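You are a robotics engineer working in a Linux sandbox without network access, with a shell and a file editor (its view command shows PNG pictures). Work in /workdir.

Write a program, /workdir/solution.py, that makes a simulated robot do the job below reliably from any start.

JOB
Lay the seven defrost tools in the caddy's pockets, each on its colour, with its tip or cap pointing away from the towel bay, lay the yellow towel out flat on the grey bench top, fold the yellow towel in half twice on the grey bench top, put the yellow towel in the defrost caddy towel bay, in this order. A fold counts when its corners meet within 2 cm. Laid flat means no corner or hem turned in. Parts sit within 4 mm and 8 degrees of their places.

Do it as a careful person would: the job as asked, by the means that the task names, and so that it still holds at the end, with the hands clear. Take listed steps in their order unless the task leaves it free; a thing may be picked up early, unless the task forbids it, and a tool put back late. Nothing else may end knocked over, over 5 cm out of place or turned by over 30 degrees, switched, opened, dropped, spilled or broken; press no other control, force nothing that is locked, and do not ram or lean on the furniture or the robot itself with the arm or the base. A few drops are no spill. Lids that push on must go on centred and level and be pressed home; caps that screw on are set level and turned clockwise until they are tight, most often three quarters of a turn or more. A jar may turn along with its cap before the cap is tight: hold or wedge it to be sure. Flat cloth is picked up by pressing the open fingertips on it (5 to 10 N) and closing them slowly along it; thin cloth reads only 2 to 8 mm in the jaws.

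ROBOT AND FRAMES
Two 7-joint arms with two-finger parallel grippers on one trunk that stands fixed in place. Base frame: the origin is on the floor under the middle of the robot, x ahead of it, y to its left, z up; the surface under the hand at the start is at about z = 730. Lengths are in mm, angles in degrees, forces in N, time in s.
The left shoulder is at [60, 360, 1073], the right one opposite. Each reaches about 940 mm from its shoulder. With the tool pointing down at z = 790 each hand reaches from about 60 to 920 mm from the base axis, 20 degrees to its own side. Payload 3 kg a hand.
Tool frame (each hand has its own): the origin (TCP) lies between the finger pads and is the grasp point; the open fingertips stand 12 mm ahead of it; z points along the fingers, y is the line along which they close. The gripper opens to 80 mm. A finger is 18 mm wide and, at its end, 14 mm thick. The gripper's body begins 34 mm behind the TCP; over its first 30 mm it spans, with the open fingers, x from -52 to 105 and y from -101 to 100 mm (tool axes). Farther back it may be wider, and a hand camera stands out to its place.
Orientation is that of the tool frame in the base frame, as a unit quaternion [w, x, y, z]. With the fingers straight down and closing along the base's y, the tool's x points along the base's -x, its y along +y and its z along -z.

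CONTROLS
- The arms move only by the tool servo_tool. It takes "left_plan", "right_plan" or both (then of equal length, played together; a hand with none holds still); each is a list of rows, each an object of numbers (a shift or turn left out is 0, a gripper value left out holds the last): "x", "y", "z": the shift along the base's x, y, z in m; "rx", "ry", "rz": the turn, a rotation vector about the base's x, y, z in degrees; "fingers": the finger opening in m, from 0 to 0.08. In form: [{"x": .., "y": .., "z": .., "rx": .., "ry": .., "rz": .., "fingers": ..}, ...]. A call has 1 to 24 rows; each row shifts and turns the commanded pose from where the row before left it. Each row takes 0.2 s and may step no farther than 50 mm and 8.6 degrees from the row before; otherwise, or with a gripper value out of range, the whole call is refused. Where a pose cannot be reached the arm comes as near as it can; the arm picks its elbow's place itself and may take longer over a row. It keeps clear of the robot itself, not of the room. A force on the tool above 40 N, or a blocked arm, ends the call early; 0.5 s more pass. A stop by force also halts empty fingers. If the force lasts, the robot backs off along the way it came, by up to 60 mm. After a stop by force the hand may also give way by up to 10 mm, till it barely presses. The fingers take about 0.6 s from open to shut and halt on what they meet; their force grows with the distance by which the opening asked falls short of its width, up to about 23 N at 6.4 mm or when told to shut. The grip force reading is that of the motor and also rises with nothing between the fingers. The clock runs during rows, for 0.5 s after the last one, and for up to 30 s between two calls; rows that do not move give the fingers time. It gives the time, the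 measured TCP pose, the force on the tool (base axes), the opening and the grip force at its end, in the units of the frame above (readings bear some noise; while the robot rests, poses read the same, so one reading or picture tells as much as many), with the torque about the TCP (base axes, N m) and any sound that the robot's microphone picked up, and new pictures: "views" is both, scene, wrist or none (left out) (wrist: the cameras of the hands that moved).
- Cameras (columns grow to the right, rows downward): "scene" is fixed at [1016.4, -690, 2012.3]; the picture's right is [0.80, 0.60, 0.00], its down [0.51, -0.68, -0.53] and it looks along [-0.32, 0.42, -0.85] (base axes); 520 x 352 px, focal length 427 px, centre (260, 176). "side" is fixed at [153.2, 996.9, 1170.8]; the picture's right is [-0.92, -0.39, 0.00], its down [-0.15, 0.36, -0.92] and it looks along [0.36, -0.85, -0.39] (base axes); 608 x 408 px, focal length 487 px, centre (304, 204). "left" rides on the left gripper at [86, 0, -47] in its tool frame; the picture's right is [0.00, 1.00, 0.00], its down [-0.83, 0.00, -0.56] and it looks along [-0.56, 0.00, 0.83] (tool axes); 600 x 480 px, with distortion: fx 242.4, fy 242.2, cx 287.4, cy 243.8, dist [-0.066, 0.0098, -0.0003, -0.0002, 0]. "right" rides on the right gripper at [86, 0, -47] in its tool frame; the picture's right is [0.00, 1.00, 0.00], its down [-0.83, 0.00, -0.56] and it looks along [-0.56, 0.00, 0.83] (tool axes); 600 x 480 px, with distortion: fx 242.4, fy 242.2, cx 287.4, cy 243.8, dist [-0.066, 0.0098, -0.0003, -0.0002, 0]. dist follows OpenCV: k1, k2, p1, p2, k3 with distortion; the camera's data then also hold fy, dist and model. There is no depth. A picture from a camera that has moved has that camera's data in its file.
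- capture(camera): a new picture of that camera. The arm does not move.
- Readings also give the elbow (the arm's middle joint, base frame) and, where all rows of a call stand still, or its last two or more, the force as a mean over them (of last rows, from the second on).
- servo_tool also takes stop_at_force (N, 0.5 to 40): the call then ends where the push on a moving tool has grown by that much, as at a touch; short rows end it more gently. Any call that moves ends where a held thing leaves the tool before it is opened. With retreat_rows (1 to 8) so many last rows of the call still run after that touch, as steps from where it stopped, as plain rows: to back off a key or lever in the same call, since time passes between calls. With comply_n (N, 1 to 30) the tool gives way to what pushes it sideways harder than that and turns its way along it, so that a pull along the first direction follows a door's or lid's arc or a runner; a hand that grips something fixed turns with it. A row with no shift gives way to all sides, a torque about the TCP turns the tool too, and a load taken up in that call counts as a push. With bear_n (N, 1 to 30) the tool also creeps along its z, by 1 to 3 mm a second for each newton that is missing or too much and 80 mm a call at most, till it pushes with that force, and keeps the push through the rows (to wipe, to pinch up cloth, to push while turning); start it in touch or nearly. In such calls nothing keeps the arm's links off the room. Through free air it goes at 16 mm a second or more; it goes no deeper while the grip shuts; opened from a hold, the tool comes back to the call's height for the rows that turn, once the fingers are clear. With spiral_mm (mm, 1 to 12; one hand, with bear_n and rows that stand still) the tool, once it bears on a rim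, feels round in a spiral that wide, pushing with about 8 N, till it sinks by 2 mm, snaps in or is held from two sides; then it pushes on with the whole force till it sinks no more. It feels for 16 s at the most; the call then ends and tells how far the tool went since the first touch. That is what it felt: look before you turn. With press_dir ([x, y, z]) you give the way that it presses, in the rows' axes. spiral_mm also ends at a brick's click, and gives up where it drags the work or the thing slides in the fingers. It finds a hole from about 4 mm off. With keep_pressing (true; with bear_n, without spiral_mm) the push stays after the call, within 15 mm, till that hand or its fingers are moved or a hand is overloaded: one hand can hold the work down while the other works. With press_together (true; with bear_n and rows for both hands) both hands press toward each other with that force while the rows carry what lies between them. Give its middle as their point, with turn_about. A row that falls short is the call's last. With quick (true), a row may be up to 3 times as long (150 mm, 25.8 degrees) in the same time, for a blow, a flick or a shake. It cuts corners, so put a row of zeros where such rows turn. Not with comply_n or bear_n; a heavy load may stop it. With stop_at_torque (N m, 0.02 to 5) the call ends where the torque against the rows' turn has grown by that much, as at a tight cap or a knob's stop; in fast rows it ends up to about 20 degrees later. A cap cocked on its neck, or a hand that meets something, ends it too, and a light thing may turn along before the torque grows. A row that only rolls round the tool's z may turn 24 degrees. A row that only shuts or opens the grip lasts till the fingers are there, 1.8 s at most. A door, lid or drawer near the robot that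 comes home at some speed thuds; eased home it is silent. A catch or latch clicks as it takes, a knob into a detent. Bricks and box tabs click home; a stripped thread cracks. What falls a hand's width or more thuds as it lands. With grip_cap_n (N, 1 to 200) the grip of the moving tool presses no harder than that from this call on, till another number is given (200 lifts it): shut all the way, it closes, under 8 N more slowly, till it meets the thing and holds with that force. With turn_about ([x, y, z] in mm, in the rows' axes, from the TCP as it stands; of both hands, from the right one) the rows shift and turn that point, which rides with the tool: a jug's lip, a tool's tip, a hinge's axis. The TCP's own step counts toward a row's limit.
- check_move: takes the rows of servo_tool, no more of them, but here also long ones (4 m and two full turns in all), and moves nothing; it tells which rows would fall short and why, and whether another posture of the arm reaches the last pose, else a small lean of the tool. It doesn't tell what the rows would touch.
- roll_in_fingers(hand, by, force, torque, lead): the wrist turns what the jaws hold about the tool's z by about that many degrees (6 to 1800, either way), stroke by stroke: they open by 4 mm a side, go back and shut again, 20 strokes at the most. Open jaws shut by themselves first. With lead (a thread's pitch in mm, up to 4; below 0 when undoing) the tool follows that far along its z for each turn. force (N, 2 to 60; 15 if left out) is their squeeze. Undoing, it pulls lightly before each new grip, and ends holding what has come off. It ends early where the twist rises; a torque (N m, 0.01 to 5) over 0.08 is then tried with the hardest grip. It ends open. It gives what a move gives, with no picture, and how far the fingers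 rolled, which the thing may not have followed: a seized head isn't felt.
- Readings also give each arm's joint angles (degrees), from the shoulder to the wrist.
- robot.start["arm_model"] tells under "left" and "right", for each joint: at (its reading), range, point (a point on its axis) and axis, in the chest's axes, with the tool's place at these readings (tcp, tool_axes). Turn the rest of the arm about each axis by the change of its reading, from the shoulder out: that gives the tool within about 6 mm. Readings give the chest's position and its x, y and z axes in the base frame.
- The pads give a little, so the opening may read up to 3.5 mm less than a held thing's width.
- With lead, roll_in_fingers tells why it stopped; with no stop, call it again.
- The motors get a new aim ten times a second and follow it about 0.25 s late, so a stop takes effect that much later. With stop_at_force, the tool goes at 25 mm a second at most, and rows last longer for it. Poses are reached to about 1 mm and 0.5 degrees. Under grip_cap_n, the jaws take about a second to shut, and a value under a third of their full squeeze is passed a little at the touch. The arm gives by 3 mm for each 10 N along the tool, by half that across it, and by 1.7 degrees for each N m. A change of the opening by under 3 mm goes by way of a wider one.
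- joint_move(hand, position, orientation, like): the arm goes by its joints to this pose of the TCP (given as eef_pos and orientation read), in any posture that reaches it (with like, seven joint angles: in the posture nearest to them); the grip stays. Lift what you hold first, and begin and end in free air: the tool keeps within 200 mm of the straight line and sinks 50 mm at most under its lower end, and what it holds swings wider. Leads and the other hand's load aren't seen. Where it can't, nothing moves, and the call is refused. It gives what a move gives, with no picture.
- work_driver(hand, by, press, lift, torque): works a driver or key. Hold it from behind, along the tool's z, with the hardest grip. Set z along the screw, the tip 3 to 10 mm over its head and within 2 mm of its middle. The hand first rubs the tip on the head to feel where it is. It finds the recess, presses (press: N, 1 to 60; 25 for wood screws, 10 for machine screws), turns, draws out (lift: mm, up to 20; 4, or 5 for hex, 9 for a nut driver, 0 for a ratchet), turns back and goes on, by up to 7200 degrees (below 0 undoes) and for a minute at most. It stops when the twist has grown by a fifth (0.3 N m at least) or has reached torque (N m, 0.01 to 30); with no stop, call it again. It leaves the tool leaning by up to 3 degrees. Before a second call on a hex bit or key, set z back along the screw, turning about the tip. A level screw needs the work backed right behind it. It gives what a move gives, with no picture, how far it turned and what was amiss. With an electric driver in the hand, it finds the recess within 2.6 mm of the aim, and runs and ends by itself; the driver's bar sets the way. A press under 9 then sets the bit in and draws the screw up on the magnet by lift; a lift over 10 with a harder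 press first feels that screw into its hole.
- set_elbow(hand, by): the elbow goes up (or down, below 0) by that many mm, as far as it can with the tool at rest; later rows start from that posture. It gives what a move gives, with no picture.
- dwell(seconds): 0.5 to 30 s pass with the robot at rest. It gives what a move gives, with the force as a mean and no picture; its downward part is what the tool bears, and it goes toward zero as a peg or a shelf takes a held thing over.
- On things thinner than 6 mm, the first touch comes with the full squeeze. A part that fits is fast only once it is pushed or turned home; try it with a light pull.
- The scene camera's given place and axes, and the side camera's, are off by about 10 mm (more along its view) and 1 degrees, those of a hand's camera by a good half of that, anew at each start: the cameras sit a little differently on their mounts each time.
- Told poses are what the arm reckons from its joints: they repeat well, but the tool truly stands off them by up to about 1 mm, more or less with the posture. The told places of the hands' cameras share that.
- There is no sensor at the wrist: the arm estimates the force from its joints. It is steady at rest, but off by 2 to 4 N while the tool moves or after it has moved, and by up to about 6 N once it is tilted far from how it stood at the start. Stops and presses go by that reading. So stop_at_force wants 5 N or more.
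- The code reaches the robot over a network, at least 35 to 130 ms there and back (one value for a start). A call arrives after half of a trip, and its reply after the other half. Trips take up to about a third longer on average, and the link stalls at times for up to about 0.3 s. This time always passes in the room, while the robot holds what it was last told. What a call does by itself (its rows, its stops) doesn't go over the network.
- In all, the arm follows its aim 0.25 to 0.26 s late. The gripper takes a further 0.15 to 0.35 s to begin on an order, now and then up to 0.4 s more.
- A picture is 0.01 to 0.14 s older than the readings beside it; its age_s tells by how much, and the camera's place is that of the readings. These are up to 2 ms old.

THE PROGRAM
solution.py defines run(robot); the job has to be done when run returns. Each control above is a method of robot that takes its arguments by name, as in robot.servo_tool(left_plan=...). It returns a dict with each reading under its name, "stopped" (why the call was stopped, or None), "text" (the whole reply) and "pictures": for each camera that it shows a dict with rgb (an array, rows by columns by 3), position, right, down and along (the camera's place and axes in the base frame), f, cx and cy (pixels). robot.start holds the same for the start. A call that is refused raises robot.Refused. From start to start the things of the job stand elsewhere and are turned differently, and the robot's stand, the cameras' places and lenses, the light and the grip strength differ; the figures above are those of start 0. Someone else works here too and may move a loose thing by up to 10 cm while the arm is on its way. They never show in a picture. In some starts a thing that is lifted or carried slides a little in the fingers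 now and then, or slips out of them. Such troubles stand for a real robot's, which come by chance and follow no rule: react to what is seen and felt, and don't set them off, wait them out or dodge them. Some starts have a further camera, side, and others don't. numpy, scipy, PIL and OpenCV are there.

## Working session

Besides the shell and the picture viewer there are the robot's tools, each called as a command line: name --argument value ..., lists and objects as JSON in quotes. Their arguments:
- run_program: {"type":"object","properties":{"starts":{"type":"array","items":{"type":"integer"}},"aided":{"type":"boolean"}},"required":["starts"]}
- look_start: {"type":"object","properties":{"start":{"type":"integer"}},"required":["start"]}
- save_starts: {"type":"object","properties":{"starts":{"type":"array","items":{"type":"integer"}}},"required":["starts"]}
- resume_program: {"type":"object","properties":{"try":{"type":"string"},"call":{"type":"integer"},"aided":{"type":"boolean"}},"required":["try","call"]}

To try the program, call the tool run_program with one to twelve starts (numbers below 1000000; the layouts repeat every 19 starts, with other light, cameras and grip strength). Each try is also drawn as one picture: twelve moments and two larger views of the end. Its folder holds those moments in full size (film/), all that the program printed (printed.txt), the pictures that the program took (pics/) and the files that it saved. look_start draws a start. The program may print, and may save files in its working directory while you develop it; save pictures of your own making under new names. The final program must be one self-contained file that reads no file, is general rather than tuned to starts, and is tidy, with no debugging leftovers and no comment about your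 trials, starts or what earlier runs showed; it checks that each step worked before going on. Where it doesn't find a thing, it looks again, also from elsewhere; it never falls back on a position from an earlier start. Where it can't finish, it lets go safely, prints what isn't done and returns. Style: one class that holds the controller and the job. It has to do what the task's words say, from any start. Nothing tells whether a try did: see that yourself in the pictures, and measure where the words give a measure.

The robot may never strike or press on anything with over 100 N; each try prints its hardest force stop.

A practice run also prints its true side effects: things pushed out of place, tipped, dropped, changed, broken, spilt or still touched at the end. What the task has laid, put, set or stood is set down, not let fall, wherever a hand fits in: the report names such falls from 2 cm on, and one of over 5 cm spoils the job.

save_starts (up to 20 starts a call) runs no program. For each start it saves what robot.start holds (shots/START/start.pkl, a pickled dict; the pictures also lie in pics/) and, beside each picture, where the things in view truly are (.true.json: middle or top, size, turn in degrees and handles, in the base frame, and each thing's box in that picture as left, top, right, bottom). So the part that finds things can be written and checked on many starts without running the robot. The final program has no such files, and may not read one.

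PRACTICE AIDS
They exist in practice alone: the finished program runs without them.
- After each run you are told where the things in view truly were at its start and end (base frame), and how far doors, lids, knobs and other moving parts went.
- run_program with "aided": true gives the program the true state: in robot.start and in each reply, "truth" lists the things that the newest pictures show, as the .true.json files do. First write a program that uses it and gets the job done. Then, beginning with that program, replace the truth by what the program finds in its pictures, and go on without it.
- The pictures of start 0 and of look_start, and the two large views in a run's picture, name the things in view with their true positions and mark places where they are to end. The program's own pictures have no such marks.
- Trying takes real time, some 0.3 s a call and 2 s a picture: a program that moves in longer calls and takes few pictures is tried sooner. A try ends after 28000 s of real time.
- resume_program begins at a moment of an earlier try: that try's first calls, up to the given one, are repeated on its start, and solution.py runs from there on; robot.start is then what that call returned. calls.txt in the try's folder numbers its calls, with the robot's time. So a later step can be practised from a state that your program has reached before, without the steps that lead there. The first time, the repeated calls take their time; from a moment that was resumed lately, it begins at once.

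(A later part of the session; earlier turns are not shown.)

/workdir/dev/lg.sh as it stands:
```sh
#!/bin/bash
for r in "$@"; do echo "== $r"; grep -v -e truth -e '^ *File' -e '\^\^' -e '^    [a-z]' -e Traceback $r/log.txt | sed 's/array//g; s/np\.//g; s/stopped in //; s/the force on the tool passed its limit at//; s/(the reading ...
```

```bash
cd /workdir; for s in 45 52 40 49 50 54 56 43; do W=150 dev/lg.sh runs/028_start$s | grep -v -e 'survey .* err' -e 'POCKET .* True err' -e 'inspect .* err' -e 'held err' -e 'grip put_in_pocket err' -e CAL -e ' GO ' | grep -v 'held .* err' ; done
```

```text
== runs/028_start45
[18 c43 t64 r161] grip put_in_pocket BAD [ -0.7 -0.9 -15.1] dyaw -0.5 pitch 1 roll -1 (T0) room 7.5 open 38 got 21.7 F 24 [-9.9 -0. 15.8] [-0. 0.1 0. 
 straighten left [-98.7, -44.6, 130.1, 122.0, 55.6, 40.8, -7.1] [-53.2, -37.6, 38.7, 151.6, 25.8, 62.4, -33.7]
 straighten left [-77.5, -8.2, 95.2, 159.3, 12.8, 40.8, -9.1] [-50.9, -36.7, 36.6, 152.0, 24.1, 61.2, -32.3]
[22 c63 t97 r235] grip put_in_pocket BAD [ 0.6 -0.2 -15. ] dyaw 0.3 pitch 7 roll 3 (T9) room 10.5 open 44 got 21.7 F 24 [-11.9 -0. 20.3] [ 0. 15.8 -0.
 straighten left [-89.8, -61.0, 120.8, 118.2, 80.7, 36.0, -18.8] [-37.8, -32.5, 24.5, 152.6, 15.3, 58.5, -25.0]
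[26 c83 t128 r306] grip put_in_pocket BAD [ 0.1 2. -14.8] dyaw 0.4 pitch -0 roll 0 (T0) room 10.5 open 56 got 33.5 F 24 [-10.1 0. 16.5] [ 0. -0.1 -0. 
[30 c100 t152 r355] grip put_in_pocket BAD [ -0.6 1.1 -14.1] dyaw 0.2 pitch -1 roll -1 (T1) room 10.5 open 50 got 27.6 F 24 [-17.4 -0. 16.8] [-0. 0. -
[34 c117 t174 r405] grip put_in_pocket BAD [ 0.1 -0. -15. ] dyaw 0.5 pitch 0 roll -1 (T0) room 10.5 open 46 got 23.5 F 24 [-3.5 -0. 16.4] [-0. 0.2 -0.
[38 c134 t198 r453] grip put_in_pocket BAD [ 1.9 0.3 -14.7] dyaw 0.6 pitch -1 roll 1 (T1) room 10.5 open 40 got 17.3 F 24 [ 0. -0. 17.4] [-0. -0. -0.]
[42 c151 t220 r503] grip put_in_pocket BAD [ 0.3 0.9 -14. ] dyaw -0.2 pitch -1 roll -0 (T0) room 10.5 open 44 got 21.3 F 24 [-6.3 0. 17.2] [-0. 0.3 0.
[47 c166 t0 r543] DONE []
== runs/028_start52
[18 c44 t68 r164] grip put_in_pocket BAD [ -0.4 0.5 -14.4] dyaw -0.4 pitch 1 roll 1 (T0) room 10.5 open 44 got 21.5 F 37 [-9.8 0. 17.5] [ 0. 0.2 -0. ]
[22 c63 t99 r235] grip put_in_pocket BAD [ -0.3 -0.8 -15.4] dyaw 0.1 pitch -3 roll 1 (T1) room 10.5 open 44 got 21.5 F 37 [-13.8 -0. 17. ] [-0. 0. -0.
[26 c81 t125 r294] grip put_in_pocket BAD [ 0.1 -0.7 -14.7] dyaw 0.1 pitch -0 roll -0 (T0) room 10.5 open 56 got 33.7 F 36 [-9.7 -0. 16.7] [-0. 0.1 -0
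[30 c98 t148 r345] grip put_in_pocket BAD [ 0.1 -0.5 -14.2] dyaw 0.1 pitch -1 roll -0 (T0) room 10.5 open 50 got 27.4 F 37 [-17.7 0. 17. ] [ 0. -0. 0.
[34 c116 t174 r399] grip put_in_pocket BAD [ -0.5 -0.5 -15.3] dyaw 0.3 pitch -0 roll 0 (T0) room 5.0 open 35 got 23.3 F 38 [-3.8 0. 16.7] [ 0. -0.3 0.
[38 c133 t200 r449] grip put_aside BAD [ 0.5 -0.5 -14.6] dyaw -0.6 pitch -1 roll -0 (T0) room 10.5 open 44 got 21.5 F 37 [ 5.9 0. 16.1] [180. 0. -0.]
 STOP 136 row 3 (left hand): the force on the tool changed by as much as was asked
 straighten left [-31.9, 34.0, 47.4, 141.5, -62.1, 27.8, -110.6] [-37.8, -32.7, 24.5, 152.7, 15.3, 58.3, -24.8]
[41 c151 t235 r519] grip put_in_pocket BAD [ 0.3 -0.3 -14.9] dyaw 0.1 pitch -1 roll 1 (T0) room 10.5 open 44 got 21.5 F 37 [-5.9 -0. 17. ] [-0. 0.1 -0
[44 c162 t0 r551] inspect seal brush BAD [-0.9 -1.1 2.4] dyaw 177.2 pitch 0 roll 77 (T90) 0.74
 STOP 166 row 7 (left hand): the force on the tool changed by as much as was asked
With the seal brush: it was not gripped squarely.
[47 c174 t0 r589] inspect seal brush BAD [-1.1 -1.7 2.3] dyaw 177.8 pitch 0 roll 78 (T90) 0.70
 STOP 178 row 7 (left hand): the force on the tool changed by as much as was asked
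With the seal brush: it was not gripped squarely.
 straighten left [-81.5, 14.2, 47.5, 159.5, -26.6, 29.8, -105.9] [-54.6, -38.6, 40.0, 151.8, 27.0, 62.4, -34.5]
[50 c188 t0 r631] inspect seal brush BAD [-1.4 -1. 2.2] dyaw 178.3 pitch 1 roll 77 (T90) 0.77
[51 c194 t300 r650] grip hand_over BAD [ -0.6 -0.9 -12.8] dyaw 0.3 pitch 1 roll 77 (T88) room 10.5 open 40 got 17.4 F 37 [-48.5 8.8 20.8] [ 0. 9.9 90.
 straighten left [-119.5, -39.2, 129.5, 87.6, 46.0, 111.9, -81.3] [-54.6, -38.6, 40.2, 151.7, 26.8, 62.3, -34.3]
 STOP 206 row 3 (right hand): the force on the tool changed by as much as was asked
 straighten right [-89.2, -33.4, 144.0, 139.4, 53.4, 12.3, 8.2] [-35.9, -32.3, 22.9, 152.6, 14.1, 58.4, -23.7]
 straighten left [-110.1, -53.8, 136.9, 85.6, 33.7, 75.7, -18.7] [-54.1, -38.3, 39.5, 151.7, 26.6, 62.3, -34.5]
[54 c221 t359 r774] grip put_in_pocket BAD [ 0.4 0.3 -13.8] dyaw -0.4 pitch -1 roll 0 (T0) room 10.5 open 40 got 17.0 F 37 [-0.3 -0. 16.9] [-0. -0.2 -
 straighten left [-110.0, -60.2, 119.1, 112.1, 68.2, 55.1, -26.8] [-37.7, -32.7, 24.4, 152.6, 15.2, 58.5, -24.8]
[59 c239 t0 r834] DONE []
== runs/028_start40
[18 c43 t71 r157] grip put_in_pocket BAD [ 0.9 -0.2 -15.5] dyaw 0.4 pitch 0 roll -2 (T1) room 10.5 open 44 got 21.5 F 43 [-10.1 0. 17.2] [0. 0.3 0. ]
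[22 c60 t100 r214] grip put_in_pocket BAD [ 1.3 -0.4 -13.8] dyaw -0.1 pitch -2 roll -1 (T0) room 10.5 open 44 got 21.1 F 43 [-14.3 0. 17.9] [ 0. 0.1 -
[26 c77 t127 r269] grip put_in_pocket BAD [ -0.8 0.1 -14.8] dyaw -0.1 pitch -1 roll 0 (T0) room 5.0 open 45 got 33.3 F 43 [-10. -0. 17.2] [-0. -0.3 -0
[30 c94 t152 r320] grip put_in_pocket BAD [ 1.5 -1.2 -14.1] dyaw -0.2 pitch -0 roll 1 (T0) room 10.5 open 50 got 27.4 F 43 [-18.4 0. 17.4] [ 0. -0.2 0
[34 c111 t177 r369] grip put_aside BAD [ 0.9 -0.1 -14.8] dyaw 0.8 pitch 0 roll -0 (T0) room 10.5 open 46 got 23.3 F 43 [ 3.4 0. 17. ] [-180. -0.1 -0. 
 straighten left [-36.7, 37.9, 52.1, 140.3, -66.3, 32.1, -108.7] [-54.5, -38.6, 39.8, 151.8, 27.0, 62.4, -34.6]
 straighten left [-97.6, -40.0, 129.3, 116.2, 33.3, 63.5, -22.9] [-47.9, -35.6, 34.0, 152.1, 22.0, 60.4, -30.5]
[37 c130 t218 r440] grip put_in_pocket BAD [ 0.9 0.1 -14.5] dyaw -0.1 pitch 1 roll -0 (T0) room 10.5 open 46 got 22.9 F 43 [-3.9 0. 17.2] [-0. -0.3 0.
 straighten left [-52.6, 20.6, 53.1, 141.4, -22.8, 49.1, 16.9] [-53.1, -37.9, 38.5, 151.9, 26.1, 61.9, -33.7]
[41 c148 t245 r494] grip put_in_pocket BAD [ 0.4 0.5 -15.7] dyaw -0.0 pitch 1 roll 0 (T0) room 10.5 open 40 got 17.0 F 43 [ 0.4 -0. 16.6] [-0. 0.3 -0.
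[45 c165 t269 r544] grip put_in_pocket BAD [ -0. -0.1 -14.1] dyaw 0.0 pitch -1 roll 0 (T0) room 10.5 open 44 got 21.1 F 43 [-5.4 0. 15.9] [-0. -0. 0.]
[50 c180 t0 r586] DONE []
== runs/028_start49
[15 c33 t0 r126] survey seal wax stick BAD [-0.1 0.6 -0.3] dyaw -0.4 pitch -4 roll 6 (T26)
[18 c43 t66 r163] grip put_in_pocket BAD [ -0.3 1. -14.3] dyaw -0.3 pitch 1 roll -1 (T0) room 10.5 open 44 got 21.5 F 34 [-9.8 -0. 16.5] [-0. -0.1 -0.
[22 c60 t92 r221] grip put_in_pocket BAD [ 1.3 0.3 -12.7] dyaw -0.1 pitch -2 roll -0 (T0) room 10.5 open 44 got 21.5 F 34 [-14.1 0. 16.8] [ 0. -0.3 0.
[26 c77 t116 r274] grip put_in_pocket BAD [ 0.5 0.7 -14.5] dyaw -0.3 pitch -1 roll 1 (T0) room 10.5 open 56 got 33.7 F 34 [-9.7 0. 16.9] [0. 0.1 0. ]
 STOP 83 row 1 (left hand): 40 N 
[30 c94 t137 r325] grip put_in_pocket BAD [ -0.2 -0. -14.2] dyaw -0.4 pitch 6 roll -2 (T7) room 10.5 open 50 got 27.4 F 34 [-18.4 0. 16.6] [ 0. 0.2 -0
[34 c111 t161 r376] grip put_in_pocket BAD [ 0.1 1.2 -16. ] dyaw -0.7 pitch -0 roll -17 (T26) room 10.5 open 46 got 23.7 F 33 [-4.6 -0. 22.3] [-0. 0.3
[38 c128 t185 r423] grip put_aside BAD [ -0.4 0.6 -14.6] dyaw -0.4 pitch 4 roll -8 (T9) room 10.5 open 40 got 17.0 F 34 [-0.1 -0. 17.6] [-180. -0.1 0.
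[41 c143 t209 r471] grip put_in_pocket BAD [ 0. -0.4 -11.6] dyaw 0.1 pitch -4 roll 0 (T1) room 10.5 open 40 got 17.0 F 34 [-0.7 0. 17.2] [ 0. -0.3 0. 
[45 c160 t232 r518] grip put_in_pocket BAD [ 0.5 1. -14. ] dyaw -0.0 pitch -1 roll 0 (T0) room 10.5 open 44 got 21.1 F 34 [-5.8 0. 17.7] [ 0. -0.1 0. 
[50 c175 t0 r557] DONE []
== runs/028_start50
[18 c43 t68 r146] grip put_in_pocket BAD [ -0.4 0.8 -14. ] dyaw 0.0 pitch 1 roll 1 (T0) room 10.4 open 44 got 21.8 F 21 [-9.3 -0. 18.1] [-0. 0.2 0. ]
[22 c60 t92 r195] grip put_in_pocket BAD [ 1. 1.4 -13.8] dyaw -0.2 pitch -1 roll 2 (T1) room 10.5 open 44 got 21.5 F 21 [-13.9 0. 17.1] [0. 0.3 0. ]
[23 c62 t0 r203] held KEPT [0. 0. 0.] [0. 0. 0.] BAD [ 2.5 0.7 12.2] dyaw -0.5 pitch -0 roll -0 (T4) 21.1
 STOP 65 row 4 (left hand): the force on the tool changed by as much as was asked
[26 c77 t116 r243] grip put_in_pocket BAD [ 1. 0. -15.] dyaw 0.3 pitch -1 roll -1 (T0) room 10.5 open 56 got 33.7 F 21 [-9. -0. 16.5] [-0. -0.2 0. ]
[30 c94 t141 r294] grip put_in_pocket BAD [ 0.4 0.2 -14.3] dyaw 0.4 pitch -0 roll -1 (T0) room 10.5 open 50 got 27.4 F 21 [-17.5 -0. 17.8] [-0. 0.1 -0
[34 c111 t167 r343] grip put_in_pocket BAD [ 1. -0. -15.4] dyaw 0.4 pitch -0 roll -2 (T2) room 5.0 open 35 got 23.7 F 21 [-3.7 -0. 17.3] [ 0. -0. -0.]
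 STOP 126 row 7 (left hand): the force on the tool changed by as much as was asked
[38 c129 t193 r391] grip put_in_pocket BAD [ -0.7 2.5 -17.1] dyaw 0.3 pitch -7 roll -4 (T7) room 10.5 open 40 got 17.4 F 21 [-1.1 -0. 18.5] [ 0. -13.3
 straighten left [-123.0, -44.0, 138.4, 110.6, 40.2, 55.5, -8.7] [-54.3, -38.4, 39.7, 151.7, 26.7, 62.4, -34.4]
[42 c148 t225 r453] grip put_in_pocket BAD [ 0.7 0.4 -14.8] dyaw 0.3 pitch -0 roll -0 (T0) room 10.5 open 44 got 21.5 F 21 [-6.4 -0. 16.8] [-0. -0.1 -
 STOP 153 row 4 (left hand): the force on the tool changed by as much as was asked
[47 c163 t0 r499] DONE []
== runs/028_start54
[17 c37 t0 r128] inspect door wedge BAD [-0.7 -0.2 0.1] dyaw 8.6 pitch 0 roll -1 (T24) 0.65
[18 c43 t66 r144] grip put_aside BAD [ 2.6 -2. -13.2] dyaw 1.1 pitch -1 roll 0 (T4) room 10.5 open 44 got 21.5 F 37 [10.3 -0. 17.6] [-180. 0.1 -0. ]
 STOP 46 row 4 (left hand): the force on the tool changed by as much as was asked
 straighten left [-32.1, 38.2, 48.2, 134.4, -59.9, 32.5, -115.5] [-54.6, -38.5, 40.1, 151.6, 26.9, 62.6, -34.3]
 straighten left [-106.7, -44.7, 132.6, 105.9, 33.2, 67.6, -21.7] [-37.8, -32.4, 24.5, 152.4, 15.2, 58.7, -24.8]
[21 c63 t108 r226] grip put_in_pocket BAD [ 0.1 1.3 -15. ] dyaw -0.5 pitch -0 roll 0 (T0) room 10.5 open 44 got 21.5 F 37 [-10.1 0. 17.3] [-0. 0. 0.]
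[25 c80 t135 r278] grip put_in_pocket BAD [ -1.3 0.8 -13.8] dyaw -0.7 pitch -2 roll -1 (T0) room 10.5 open 44 got 21.4 F 37 [-14.3 -0. 16.7] [-0. -0. 
[29 c97 t160 r331] grip put_in_pocket BAD [ -1.6 0.4 -14.8] dyaw 0.6 pitch -0 roll -0 (T0) room 10.5 open 56 got 33.5 F 37 [-10.1 -0. 17.6] [ 0. -0. -
[33 c115 t187 r378] grip put_in_pocket BAD [ -0.6 1.5 -14. ] dyaw 0.3 pitch -1 roll -1 (T0) room 10.5 open 50 got 27.4 F 37 [-18. 0. 17.4] [-0. 0.1 0.
[37 c133 t214 r434] grip put_in_pocket BAD [ -0.7 0.8 -16.4] dyaw 0.5 pitch 1 roll 1 (T1) room 6.8 open 34 got 17.2 F 37 [-23.4 0. 16.9] [ 0. 0.2 -0. 
[41 c150 t236 r484] grip put_in_pocket BAD [ 0. 0.7 -15.2] dyaw 0.2 pitch 0 roll 0 (T0) room 10.5 open 46 got 23.3 F 37 [-3.8 -0. 17. ] [ 0. 0.2 -0. ]
[45 c167 t261 r532] grip put_aside BAD [ -0.3 0.8 -14.5] dyaw -0.0 pitch -2 roll -0 (T0) room 10.5 open 44 got 21.4 F 37 [ 6.1 -0. 17.2] [-180. -0.2 0
 straighten left [-43.3, 50.7, 59.5, 131.7, -72.1, 44.8, -110.3] [-54.0, -38.4, 39.6, 151.9, 26.6, 62.2, -34.4]
 straighten left [-107.1, -44.6, 132.8, 105.8, 33.2, 67.6, -21.4] [-37.8, -32.5, 24.4, 152.5, 15.1, 58.6, -24.8]
[48 c187 t306 r616] grip put_in_pocket BAD [ 0.9 1. -14.6] dyaw 0.1 pitch -1 roll -0 (T0) room 10.5 open 44 got 21.4 F 37 [-5.7 -0. 16.4] [-0. 0.2 0. 
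[53 c202 t0 r653] DONE []
== runs/028_start56
[15 c33 t0 r119] survey seal wax stick BAD [-1.3 0.4 1.5] dyaw 0.3 pitch 0 roll 15 (T0)
[18 c43 t68 r151] grip put_in_pocket BAD [ 0.7 -0.3 -14.8] dyaw -0.2 pitch 0 roll 1 (T0) room 10.5 open 44 got 21.3 F 43 [-10.4 0. 17.2] [ 0. -0.2 0. 
[22 c60 t93 r202] grip put_in_pocket BAD [ -0. -0.7 -13.9] dyaw -0.2 pitch -2 roll 2 (T1) room 10.5 open 44 got 21.3 F 43 [-14.4 0. 17.2] [-0. 0.2 0. 
[26 c77 t120 r257] grip put_in_pocket BAD [ -1. -0.7 -14.6] dyaw 0.7 pitch -0 roll -0 (T0) room 10.5 open 56 got 33.3 F 43 [-10.2 -0. 17. ] [-0. -0. -
[30 c94 t144 r305] grip put_in_pocket BAD [ -0.2 0.1 -14.1] dyaw -0.0 pitch -0 roll 0 (T0) room 10.5 open 50 got 27.0 F 43 [-18. -0. 17.4] [-0. -0.1 -
[34 c111 t168 r355] grip put_in_pocket BAD [ -1. -0.5 -14.9] dyaw -0.8 pitch 0 roll -1 (T0) room 10.5 open 46 got 23.1 F 43 [-4. -0. 17.] [-0. 0.2 -0.
 STOP 126 row 7 (left hand): the force on the tool changed by as much as was asked
[38 c129 t194 r403] grip put_in_pocket BAD [ 0. -0.3 -13. ] dyaw 0.2 pitch -3 roll 5 (T0) room 10.5 open 40 got 16.6 F 43 [ 0.5 -0. 21.1] [ 0. -0.3 -0
[42 c146 t218 r450] grip put_aside BAD [ 1. -0.6 -14.4] dyaw 0.5 pitch -2 roll -0 (T0) room 8.1 open 44 got 21.3 F 43 [ 5.8 0. 16.7] [180. 0.3 -0. ]
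 STOP 149 row 3 (left hand): the force on the tool changed by as much as was asked
 straighten left [-41.6, 34.2, 50.1, 143.8, -66.2, 28.2, -68.8] [-54.2, -38.5, 39.7, 151.8, 26.7, 62.4, -34.3]
 straighten left [-101.1, -37.6, 128.2, 120.8, 33.0, 61.0, -23.1] [-37.9, -32.8, 24.6, 152.6, 15.2, 58.6, -25.0]
[45 c165 t260 r526] grip put_in_pocket BAD [ 0.5 0.5 -13.4] dyaw 0.0 pitch -0 roll -0 (T1) room 10.5 open 44 got 21.1 F 43 [-6.1 -0. 17.5] [-0. -0.3 -
[50 c180 t0 r564] DONE []
== runs/028_start43
[18 c43 t65 r160] grip put_in_pocket BAD [ -0. -0.6 -14.4] dyaw 0.1 pitch 0 roll -0 (T0) room 10.5 open 44 got 21.6 F 28 [-9.9 0. 17.2] [ 0. 0.2 -0. ]
[22 c61 t93 r222] grip put_in_pocket BAD [ 0.1 -0.9 -15.1] dyaw 0.3 pitch -2 roll -2 (T0) room 10.5 open 44 got 21.4 F 27 [-13.8 0. 16.5] [0. 0. 0.]
[26 c79 t120 r279] grip put_in_pocket BAD [ -0.7 -0.1 -14.4] dyaw -0.3 pitch 8 roll 1 (T8) room 10.5 open 56 got 33.6 F 27 [-10.4 -0. 16.1] [-0. 0. -0
[30 c96 t143 r330] grip put_in_pocket BAD [ -0.4 0. -14.2] dyaw -0.2 pitch -1 roll 1 (T0) room 10.5 open 50 got 27.4 F 27 [-18.4 0. 16. ] [ 0. 0.2 -0.
[34 c113 t166 r381] grip put_in_pocket BAD [ -0.1 -0. -14.7] dyaw 0.2 pitch 0 roll 1 (T0) room 10.5 open 46 got 23.2 F 27 [-3.8 0. 17.3] [ 0. -0.2 0. 
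[38 c130 t192 r431] grip put_in_pocket BAD [ -0.8 0.7 -12.9] dyaw -0.0 pitch -5 roll -8 (T8) room 10.5 open 40 got 17.2 F 27 [-0.2 -0. 17.3] [-0. -1.6
 straighten left [62.8, 51.6, -52.1, 112.2, 57.0, 48.7, -22.4] [-54.5, -38.7, 39.9, 151.9, 27.0, 62.3, -34.8]
[42 c149 t224 r496] grip put_in_pocket BAD [ -0.3 -0.4 -14.3] dyaw 0.2 pitch -1 roll -1 (T0) room 10.5 open 44 got 21.3 F 27 [-6.5 0. 17.2] [0. 0.2 0.
[47 c164 t0 r536] POCKET frost scraper False err [ 2.4 -2.3 4.3] dyaw 1.1 pitch 2 roll 1 (T0) true [-0.5 1.3 0. ] 0.0
[53 c176 t0 r566] POCKET frost scraper False err [ 2.5 -2.4 4.3] dyaw 1.0 pitch 2 roll 1 (T0) true [-0.5 1.3 0. ] 0.0
[59 c188 t0 r593] POCKET frost scraper False err [ 2.4 -2.3 4.3] dyaw 1.1 pitch 3 roll 1 (T0) true [-0.5 1.3 0. ] 0.0
[65 c200 t0 r622] DONE []
```

```bash
cd /workdir; ls dev runs | head -100; wc -l dev/*.py
```

```text
dev:
__pycache__
bench.py
build.py
cal1.pkl
cloth.py
core.py
counter
cs.py
e1.py
e2.py
e3.py
e4.py
e5.py
fold.py
harness.py
init.py
job.py
lg.sh
lib.py
m1.png
m2.png
mont.py
see.py
seetools.py
shapes.py
show.py
showm.py
sol.sh
summ.py
t1.py
t10.py
t11.py
t12.py
t13.py
t14.py
t15.py
t16.py
t17.py
t18.py
t19.py
t2.py
t20.py
t3.py
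t4.py
t5.py
t6.py
t7.py
t8.py
t9.py
toolconst.py
tools.py
tools_old.py
vs.py

runs:
002_start6
003_start0
004_start1
005_start1
006_start0
006_start2
006_start3
006_start4
007_start0
007_start3
007_start7
007_start9
008_start3
009_start0
009_start12
009_start18
009_start3
009_start7
009_start9
010_start0
010_start3
010_start7
010_start9
011_start7
012_start0
012_start12
012_start18
012_start3
012_start7
012_start9
013_start1
013_start13
013_start15
013_start18
013_start4
013_start7
014_start1
015_start1
016_start1
017_start1
017_start12
017_start15
017_start18
017_start4
    36 dev/bench.py
     8 dev/build.py
   381 dev/cloth.py
   323 dev/core.py
    12 dev/cs.py
    17 dev/e1.py
     8 dev/e2.py
    97 dev/e3.py
    25 dev/e4.py
    36 dev/e5.py
    81 dev/fold.py
    64 dev/harness.py
     1 dev/init.py
  1499 dev/job.py
    96 dev/lib.py
    12 dev/mont.py
   110 dev/see.py
   210 dev/seetools.py
    45 dev/shapes.py
    13 dev/show.py
    14 dev/showm.py
     9 dev/summ.py
    15 dev/t1.py
    24 dev/t10.py
    26 dev/t11.py
    14 dev/t12.py
    20 dev/t13.py
     9 dev/t14.py
    14 dev/t15.py
    13 dev/t16.py
    27 dev/t17.py
    12 dev/t18.py
    18 dev/t19.py
    18 dev/t2.py
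    45 dev/t20.py
    33 dev/t3.py
    10 dev/t4.py
     7 dev/t5.py
    13 dev/t6.py
    18 dev/t7.py
    14 dev/t8.py
     7 dev/t9.py
    14 dev/toolconst.py
   332 dev/tools.py
   253 dev/tools_old.py
    18 dev/vs.py
  4071 total
```

```bash
cd /workdir; cat dev/core.py dev/toolconst.py dev/init.py dev/build.py
```

```text
"""Packs the defrost caddy: seven tools into their pockets, then the towel, laid flat and folded twice."""
import cv2
import numpy as np
from scipy.optimize import least_squares
from scipy.spatial.transform import Rotation

HANDS = ("left", "right")
SHOULDER = {"left": np.array([60.0, 360.0, 1073.0]), "right": np.array([60.0, -360.0, 1073.0])}
# How far a hand can turn about the vertical, counted from the line from its shoulder.
WRIST_TURN = {"left": (-198.0, 108.0), "right": (-108.0, 198.0)}
REACH, TUCKED = 700.0, 195.0  # most and least from shoulder to wrist
TIP = 12.0  # fingertips ahead of the TCP
CAMERA_AT = np.array([86.0, 0.0, -47.0])
CAMERA_LEAN = 34.2
UP = np.array([0.0, 0.0, 1.0])
BENCH = 730.0

TOWEL_LONG, TOWEL_SHORT, CLOTH = 400.0, 300.0, 4.0
HEM_GRIP = (14.0, 28.0)  # a long hem is pinched this far in from the hem and from the side
#TOOLCONST


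class Trouble(Exception):
    """A step did not go as planned."""


def turn(axis, degrees):
    """Rotation matrix about an axis, given as a letter or a vector."""
    axis = np.eye(3)["xyz".index(axis)] if isinstance(axis, str) else unit(axis)
    return Rotation.from_rotvec(axis * np.radians(degrees)).as_matrix()


def down(yaw=0.0, pitch=0.0):
    """Hand pointing down; its camera looks toward yaw, and more steeply with a positive pitch."""
    return turn("z", yaw) @ turn("y", pitch) @ np.diag([-1.0, 1.0, -1.0])


def unit(v):
    v = np.asarray(v, float)
    return v / max(np.linalg.norm(v), 1e-9)


def heading(v):
    return float(np.degrees(np.arctan2(v[1], v[0])))


def toward(degrees):
    return np.array([np.cos(np.radians(degrees)), np.sin(np.radians(degrees))])


def wrap(degrees, period=360.0):
    return (degrees + period / 2) % period - period / 2


def at(xy, z):
    return np.array([xy[0], xy[1], z], float)


def cross2(a, b):
    return a[..., 0] * b[..., 1] - a[..., 1] * b[..., 0]


def angle_between(a, b):
    return float(np.degrees(np.arccos(np.clip(unit(a) @ unit(b), -1, 1))))
#SHAPES


class DefrostJob:
    def __init__(self, robot):
        self.robot = robot
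        self.state = robot.start
        self.mount = {hand: np.zeros(6) for hand in HANDS}
        self.caddy = None
        #INIT

    # ------------------------------------------------------------------ arms

    def position(self, hand):
        return np.array(self.state[hand + "_eef_pos"], float)

    def rotation(self, hand):
        w, x, y, z = self.state[hand + "_orientation"]
        return Rotation.from_quat([x, y, z, w]).as_matrix()

    def opening(self, hand):
        return self.state[hand + "_opening"]

    def force(self, hand):
        return np.array(self.state[hand + "_contact_force"], float)

    @staticmethod
    def stretch(hand, position, rotation):
        """Distance from the shoulder to the wrist with the tool at this pose."""
        axis = rotation[:, 2]
        offset = position - 207.0 * axis - SHOULDER[hand]
        along = offset @ axis
        return float(np.hypot(along, np.linalg.norm(offset - along * axis) - 88.0))

    def within_reach(self, hand, position, rotation, most=40.0):
        """The rotation, leant toward the shoulder or away from it by as much as the arm needs."""
        axis = np.cross(position - SHOULDER[hand], UP)
        way = 1.0 if self.stretch(hand, position, rotation) > REACH else -1.0
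        for lean in np.arange(0.0, most + 1.0, 2.0):
            leant = turn(axis, way * lean) @ rotation
            if TUCKED <= self.stretch(hand, position, leant) <= REACH:
                break
        return leant

    @staticmethod
    def wrist_turn(hand, position, yaw):
        """The wrist's turn for this yaw, taken in the 360 degrees around the middle of its range."""
        middle = sum(WRIST_TURN[hand]) / 2
        return middle + wrap(yaw - heading(position[:2] - SHOULDER[hand][:2]) - middle)

    def wrist_room(self, hand, position, yaw):
        low, high = WRIST_TURN[hand]
        value = self.wrist_turn(hand, position, yaw)
        return min(value - low, high - value)

    def unwind(self, hand, position, rotation):
        """Splits a rotation into a lean and a yaw that does not jump within the wrist's range."""
        swing = np.cross(-UP, rotation[:, 2])
        lean = unit(swing) * np.arccos(np.clip(-rotation[2, 2], -1, 1))
        upright = Rotation.from_rotvec(-lean).as_matrix() @ rotation
        yaw = heading(-upright[:, 0])
        return lean, self.wrist_turn(hand, position, yaw) + heading(position - SHOULDER[hand])

    def between(self, hand, start, end, share):
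        """A pose on the way between two, turning the way that the wrist can."""
        (lean0, yaw0), (lean1, yaw1) = self.unwind(hand, *start), self.unwind(hand, *end)
        lean = Rotation.from_rotvec(lean0 + (lean1 - lean0) * share).as_matrix()
        return start[0] + (end[0] - start[0]) * share, lean @ down(yaw0 + (yaw1 - yaw0) * share)

    def servo(self, **arguments):
        self.state = self.robot.servo_tool(**arguments)
        return self.state["stopped"]

    def travel(self, paths, step=45.0, fingers=None, settle=0, **options):
        """Moves one or both hands through lists of (position, rotation); returns why it stopped, if it did."""
        poses = {hand: (self.position(hand), self.rotation(hand)) for hand in paths}
        plans = {hand: [] for hand in paths}
        for index in range(len(next(iter(paths.values())))):
            ends, count = {}, 1
            for hand, path in paths.items():
                position, rotation = path[index]
                ends[hand] = (np.asarray(position, float), poses[hand][1] if rotation is None else rotation)
                if rotation is not None and self.stretch(hand, *ends[hand]) < TUCKED - 15.0:
                    raise Trouble(f"a place is too near the {hand} shoulder")
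                (lean0, yaw0), (lean1, yaw1) = self.unwind(hand, *poses[hand]), self.unwind(hand, *ends[hand])
                swing = np.degrees(np.linalg.norm(lean1 - lean0))
                degrees = min(swing + abs(yaw1 - yaw0), 1.25 * np.hypot(swing, yaw1 - yaw0))
                distance = np.linalg.norm(ends[hand][0] - poses[hand][0])
                count = max(count, int(np.ceil(max(distance / step, degrees / 8.3))))
            for hand in paths:
                before = poses[hand]
                for row in range(1, count + 1):
                    after = self.between(hand, poses[hand], ends[hand], row / count)
                    spin = Rotation.from_matrix(after[1] @ before[1].T).as_rotvec(degrees=True)
                    spin *= min(1.0, 8.55 / max(np.linalg.norm(spin), 1e-9))
                    values = np.concatenate([(after[0] - before[0]) / 1000.0, spin])
                    plans[hand].append(dict(zip(("x", "y", "z", "rx", "ry", "rz"), values.tolist())))
                    before = after
            poses = ends
        for plan in plans.values():
            plan.extend({} for _ in range(settle))
            if fingers is not None:
                plan[0]["fingers"] = float(np.clip(fingers, 0.0, 80.0)) / 1000.0
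        for first in range(0, len(next(iter(plans.values()))), 24):
            stopped = self.servo(**{hand + "_plan": plan[first:first + 24] for hand, plan in plans.items()}, **options)
            if stopped:
                return stopped
        return None

    def follow(self, paths, tolerance=12.0, **options):
        """Like travel, but a stop or a pose that is not reached is trouble."""
        stopped = self.travel(paths, **options)
        if stopped:
            raise Trouble(stopped)
        for hand, path in paths.items():
            if np.linalg.norm(self.position(hand) - path[-1][0]) > tolerance:
                raise Trouble(f"the {hand} hand did not get to its place")

    def move(self, hand, position, rotation=None, **options):
        self.follow({hand: [(position, rotation)]}, **options)

    def hop(self, hand, position, rotation, clearance=130.0, **options):
        """Goes to a pose by way of a safe height over the bench."""
        here, path = self.position(hand), []
        level = BENCH + clearance
        if np.linalg.norm((position - here)[:2]) > 25.0 or angle_between(rotation[:, 1], self.rotation(hand)[:, 1]) > 10:
            if here[2] < level - 5.0:
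                path.append((at(here, level), self.within_reach(hand, at(here, level), self.rotation(hand))))
            if position[2] < level - 5.0:
                path.append((at(position, level), self.within_reach(hand, at(position, level), rotation)))
        self.follow({hand: path + [(position, rotation)]}, **options)

    def set_fingers(self, hands, width, **options):
        return self.servo(**{hand + "_plan": [{"fingers": float(width) / 1000.0}] for hand in hands}, **options)

    def bearing(self, hand):
        """The first joint's angle when the arm points straight at its hand."""
        return heading(self.position(hand) - SHOULDER[hand]) * (-1.0 if hand == "left" else 1.0)

    def has_drifted(self, hand):
        """Whether the arm's shoulder and elbow have wandered round from their plain posture."""
        joints = self.state[hand + "_joint angles"]
        return abs(joints[0] - self.bearing(hand)) > 50.0 or abs(joints[2]) > 50.0

    def park(self, hand):
        """Raises a hand out of the way, with the arm in its plain posture."""
        place = np.array([420.0, 440.0 if hand == "left" else -440.0, 1040.0])
        if np.linalg.norm(self.position(hand) - place) > 20.0:
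            self.hop(hand, place, down(0.0), clearance=220.0, tolerance=60.0)
        if self.has_drifted(hand):
            try:
                self.state = self.robot.joint_move(hand=hand, position=place.tolist(), orientation=[0.0, 0.0, 1.0, 0.0],
                                                   like=[self.bearing(hand), 0.0, 0.0, 110.0, 0.0, 70.0, self.bearing(hand)])
            except self.robot.Refused:
                self.state = self.robot.set_elbow(hand=hand, by=200.0)

    # --------------------------------------------------------------- cameras

    def photograph(self, hand):
        """A picture of a hand's camera, with the hand's pose and opening."""
        reply = self.robot.capture(camera=hand)
        if hand + "_eef_pos" in reply:
            self.state = {**self.state, **reply}
        return self.as_view(hand, reply["pictures"][hand])

    def as_view(self, hand, picture):
        axes = np.array([picture["right"], picture["down"], picture["along"]], float).T
        return {"hand": hand, "rgb": np.asarray(picture["rgb"]), "place": np.array(picture["position"], float),
                "axes": Rotation.from_matrix(axes).as_matrix(),
                "focal": np.array([picture["f"], picture.get("fy", picture["f"])], float),
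                "centre": np.array([picture["cx"], picture["cy"]], float),
                "dist": np.array(picture.get("dist", np.zeros(5)), float),
                "tcp": self.position(hand), "tool": self.rotation(hand), "opening": self.opening(hand)}

    def camera(self, view, mount=None):
        """The camera's place and axes, corrected for how it sits on its mount."""
        mount = self.mount[view["hand"]] if mount is None else mount
        axes = view["axes"] @ Rotation.from_rotvec(mount[3:], degrees=True).as_matrix()
        return view["place"] + view["axes"] @ mount[:3], axes

    def project(self, view, points, mount=None):
        """Pixels of points in the base frame; points that the lens cannot see land far outside."""
        place, axes = self.camera(view, mount)
        local = (np.asarray(points, float) - place) @ axes
        depth = np.maximum(local[..., 2], 1e-3)
        x, y = local[..., 0] / depth, local[..., 1] / depth
        k1, k2, p1, p2, k3 = view["dist"]
        r2 = np.minimum(x * x + y * y, 4.0)
        radial = 1 + r2 * (k1 + r2 * (k2 + r2 * k3))
        seen = np.stack([x * radial + 2 * p1 * x * y + p2 * (r2 + 2 * x * x),
                         y * radial + 2 * p2 * x * y + p1 * (r2 + 2 * y * y)], -1)
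        return np.clip(seen * view["focal"] + view["centre"] - 0.5, -4000.0, 4000.0)

    def on_plane(self, view, pixels, z):
        """Where the rays through these pixels meet a level plane."""
        matrix = np.array([[view["focal"][0], 0, view["centre"][0] - 0.5],
                           [0, view["focal"][1], view["centre"][1] - 0.5], [0, 0, 1]])
        flat = cv2.undistortPoints(np.asarray(pixels, float).reshape(-1, 1, 2), matrix, view["dist"])[:, 0]
        place, axes = self.camera(view)
        rays = np.column_stack([flat, np.ones(len(flat))]) @ axes.T
        return place + rays * ((z - place[2]) / np.minimum(rays[:, 2], -0.05))[:, None]

    def unblocked(self, view):
        """Mask of the pixels that the hand's own fingers and body do not cover."""
        mask = np.full(view["rgb"].shape[:2], 255, np.uint8)
        gap = view["opening"] / 2
        for side in (-1.0, 1.0):
            for z0, z1, inner, outer, half in ((13.0, -13.0, -1.0, 16.0, 11.0), (-11.0, -36.0, 4.0, 33.0, 13.0)):
                box = [(x, side * (gap + y), z) for x in (-half, half) for y in (inner, outer) for z in (z0, z1)]
                pixels = self.project(view, view["tcp"] + np.array(box) @ view["tool"].T)
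                cv2.fillConvexPoly(mask, cv2.convexHull(np.round(pixels).astype(np.int32)), 0)
        rim = np.array([(24.0, y, -33.0) for y in np.linspace(-90.0, 90.0, 13)])
        pixels = self.project(view, view["tcp"] + rim @ view["tool"].T)
        mask[int(pixels[:, 1].min()):] = 0
        mask[:2] = mask[:, :2] = mask[:, -2:] = 0
        return cv2.erode(mask, np.ones((7, 7), np.uint8))

    def from_above(self, view, image, low, size, scale, z):
        """An image of the view, redrawn on a level plane: rows run along x and columns along y from low."""
        rows, columns = np.mgrid[0:int(size[0] / scale), 0:int(size[1] / scale)]
        points = np.stack([low[0] + rows * scale, low[1] + columns * scale, np.full(rows.shape, float(z))], -1)
        pixels = self.project(view, points).astype(np.float32)
        return cv2.remap(image, pixels[..., 0], pixels[..., 1], cv2.INTER_LINEAR)

    def viewpoint(self, hand, target, height, yaw=0.0, pitch=20.0, ahead=16.0):
        """A pose within reach from which the target shows clear of the fingers, as steeply as may be."""
        for pitch in np.arange(pitch, -31.0, -5.0):
            rotation = down(yaw, pitch)
            back = height * np.tan(np.radians(CAMERA_LEAN - ahead - pitch))
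            position = at(target[:2] - back * toward(yaw), BENCH + height) - rotation @ CAMERA_AT
            if self.stretch(hand, position, rotation) <= REACH - 10.0 and self.clears_leaflet(position, rotation):
                break
        return position, rotation

    def clears_leaflet(self, position, rotation):
        """Whether a hand at this pose keeps out of the space behind the caddy, where the leaflet stands."""
        if self.caddy is None:
            return True
        body = [(x, y, z) for x, y in ((-50, -100), (-50, 100), (105, 0)) for z in (-34, -110)] + [(-65, 0, -200)]
        x, y, z = self.from_caddy(position + np.array(body) @ rotation.T).T
        return bool(np.all((x < 180.0 + 0.33 * z) | (z > 285.0) | (np.abs(y + 55.0) > 250.0)))

    def look(self, hand, target, height, yaw=0.0, pitch=20.0, ahead=16.0):
        if self.has_drifted(hand):
            self.park(hand)
        position, rotation = self.viewpoint(hand, np.asarray(target, float), height, yaw, pitch, ahead)
        self.hop(hand, position, rotation, fingers=80.0, tolerance=80.0, settle=1)
        return self.photograph(hand)

    def in_caddy(self, points):
        """Base coordinates of points given in the caddy's frame, whose x runs from the bay to the pockets."""
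        points = np.asarray(points, float)
        size = points.shape[-1]
        return points @ turn("z", self.caddy[2])[:size, :size].T + at(self.caddy, BENCH)[:size]

    def from_caddy(self, points):
        """The caddy's coordinates of points given in the base frame."""
        size = points.shape[-1]
        return (points - at(self.caddy, BENCH)[:size]) @ turn("z", self.caddy[2])[:size, :size]

# The caddy, in its own frame: x runs from the towel bay to the pockets.
RIM, POCKET_FLOOR, POCKET_MARGIN = 754.0, 746.7, 2.6
BAY_CENTRE, BAY_SIZE, BAY_FLOOR = (-72.0, 0.0), (190.0, 252.0), 734.0
# Each pocket's centre, the length and width of its coloured floor, and that colour.
POCKETS = {
    "seal wax stick": (99.5, -114.8, 80.0, 24.0, (235, 125, 40)),
    "probe thermometer": (99.5, -71.4, 110.0, 28.0, (215, 35, 45)),
    "door wedge": (63.5, -29.0, 50.0, 22.0, (25, 75, 220)),
    "drain bung": (130.5, -29.0, 60.0, 22.0, (18, 20, 28)),
    "de-icer spray": (99.5, 16.6, 100.0, 34.0, (225, 228, 235)),
    "seal brush": (99.5, 60.3, 120.0, 18.0, (25, 150, 70)),
    "frost scraper": (99.5, 106.7, 120.0, 40.0, (240, 220, 60)),
}
        self.tools = {}  # the last known pose of each tool
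import sys,os
d='/workdir/dev/'
rd=lambda n:open(d+n).read() if os.path.exists(d+n) else ''
s=rd('core.py').replace('#TOOLCONST\n',rd('toolconst.py')).replace('#SHAPES\n',rd('shapes.py')).replace('        #INIT\n',rd('init.py'))
for n in ('see.py','seetools.py','tools.py','cloth.py','fold.py','main.py'):
    if rd(n): s+='\n'+rd(n)
open(d+'job.py','w').write(s)
if len(sys.argv)>1: open('/workdir/solution.py','w').write(s)
```

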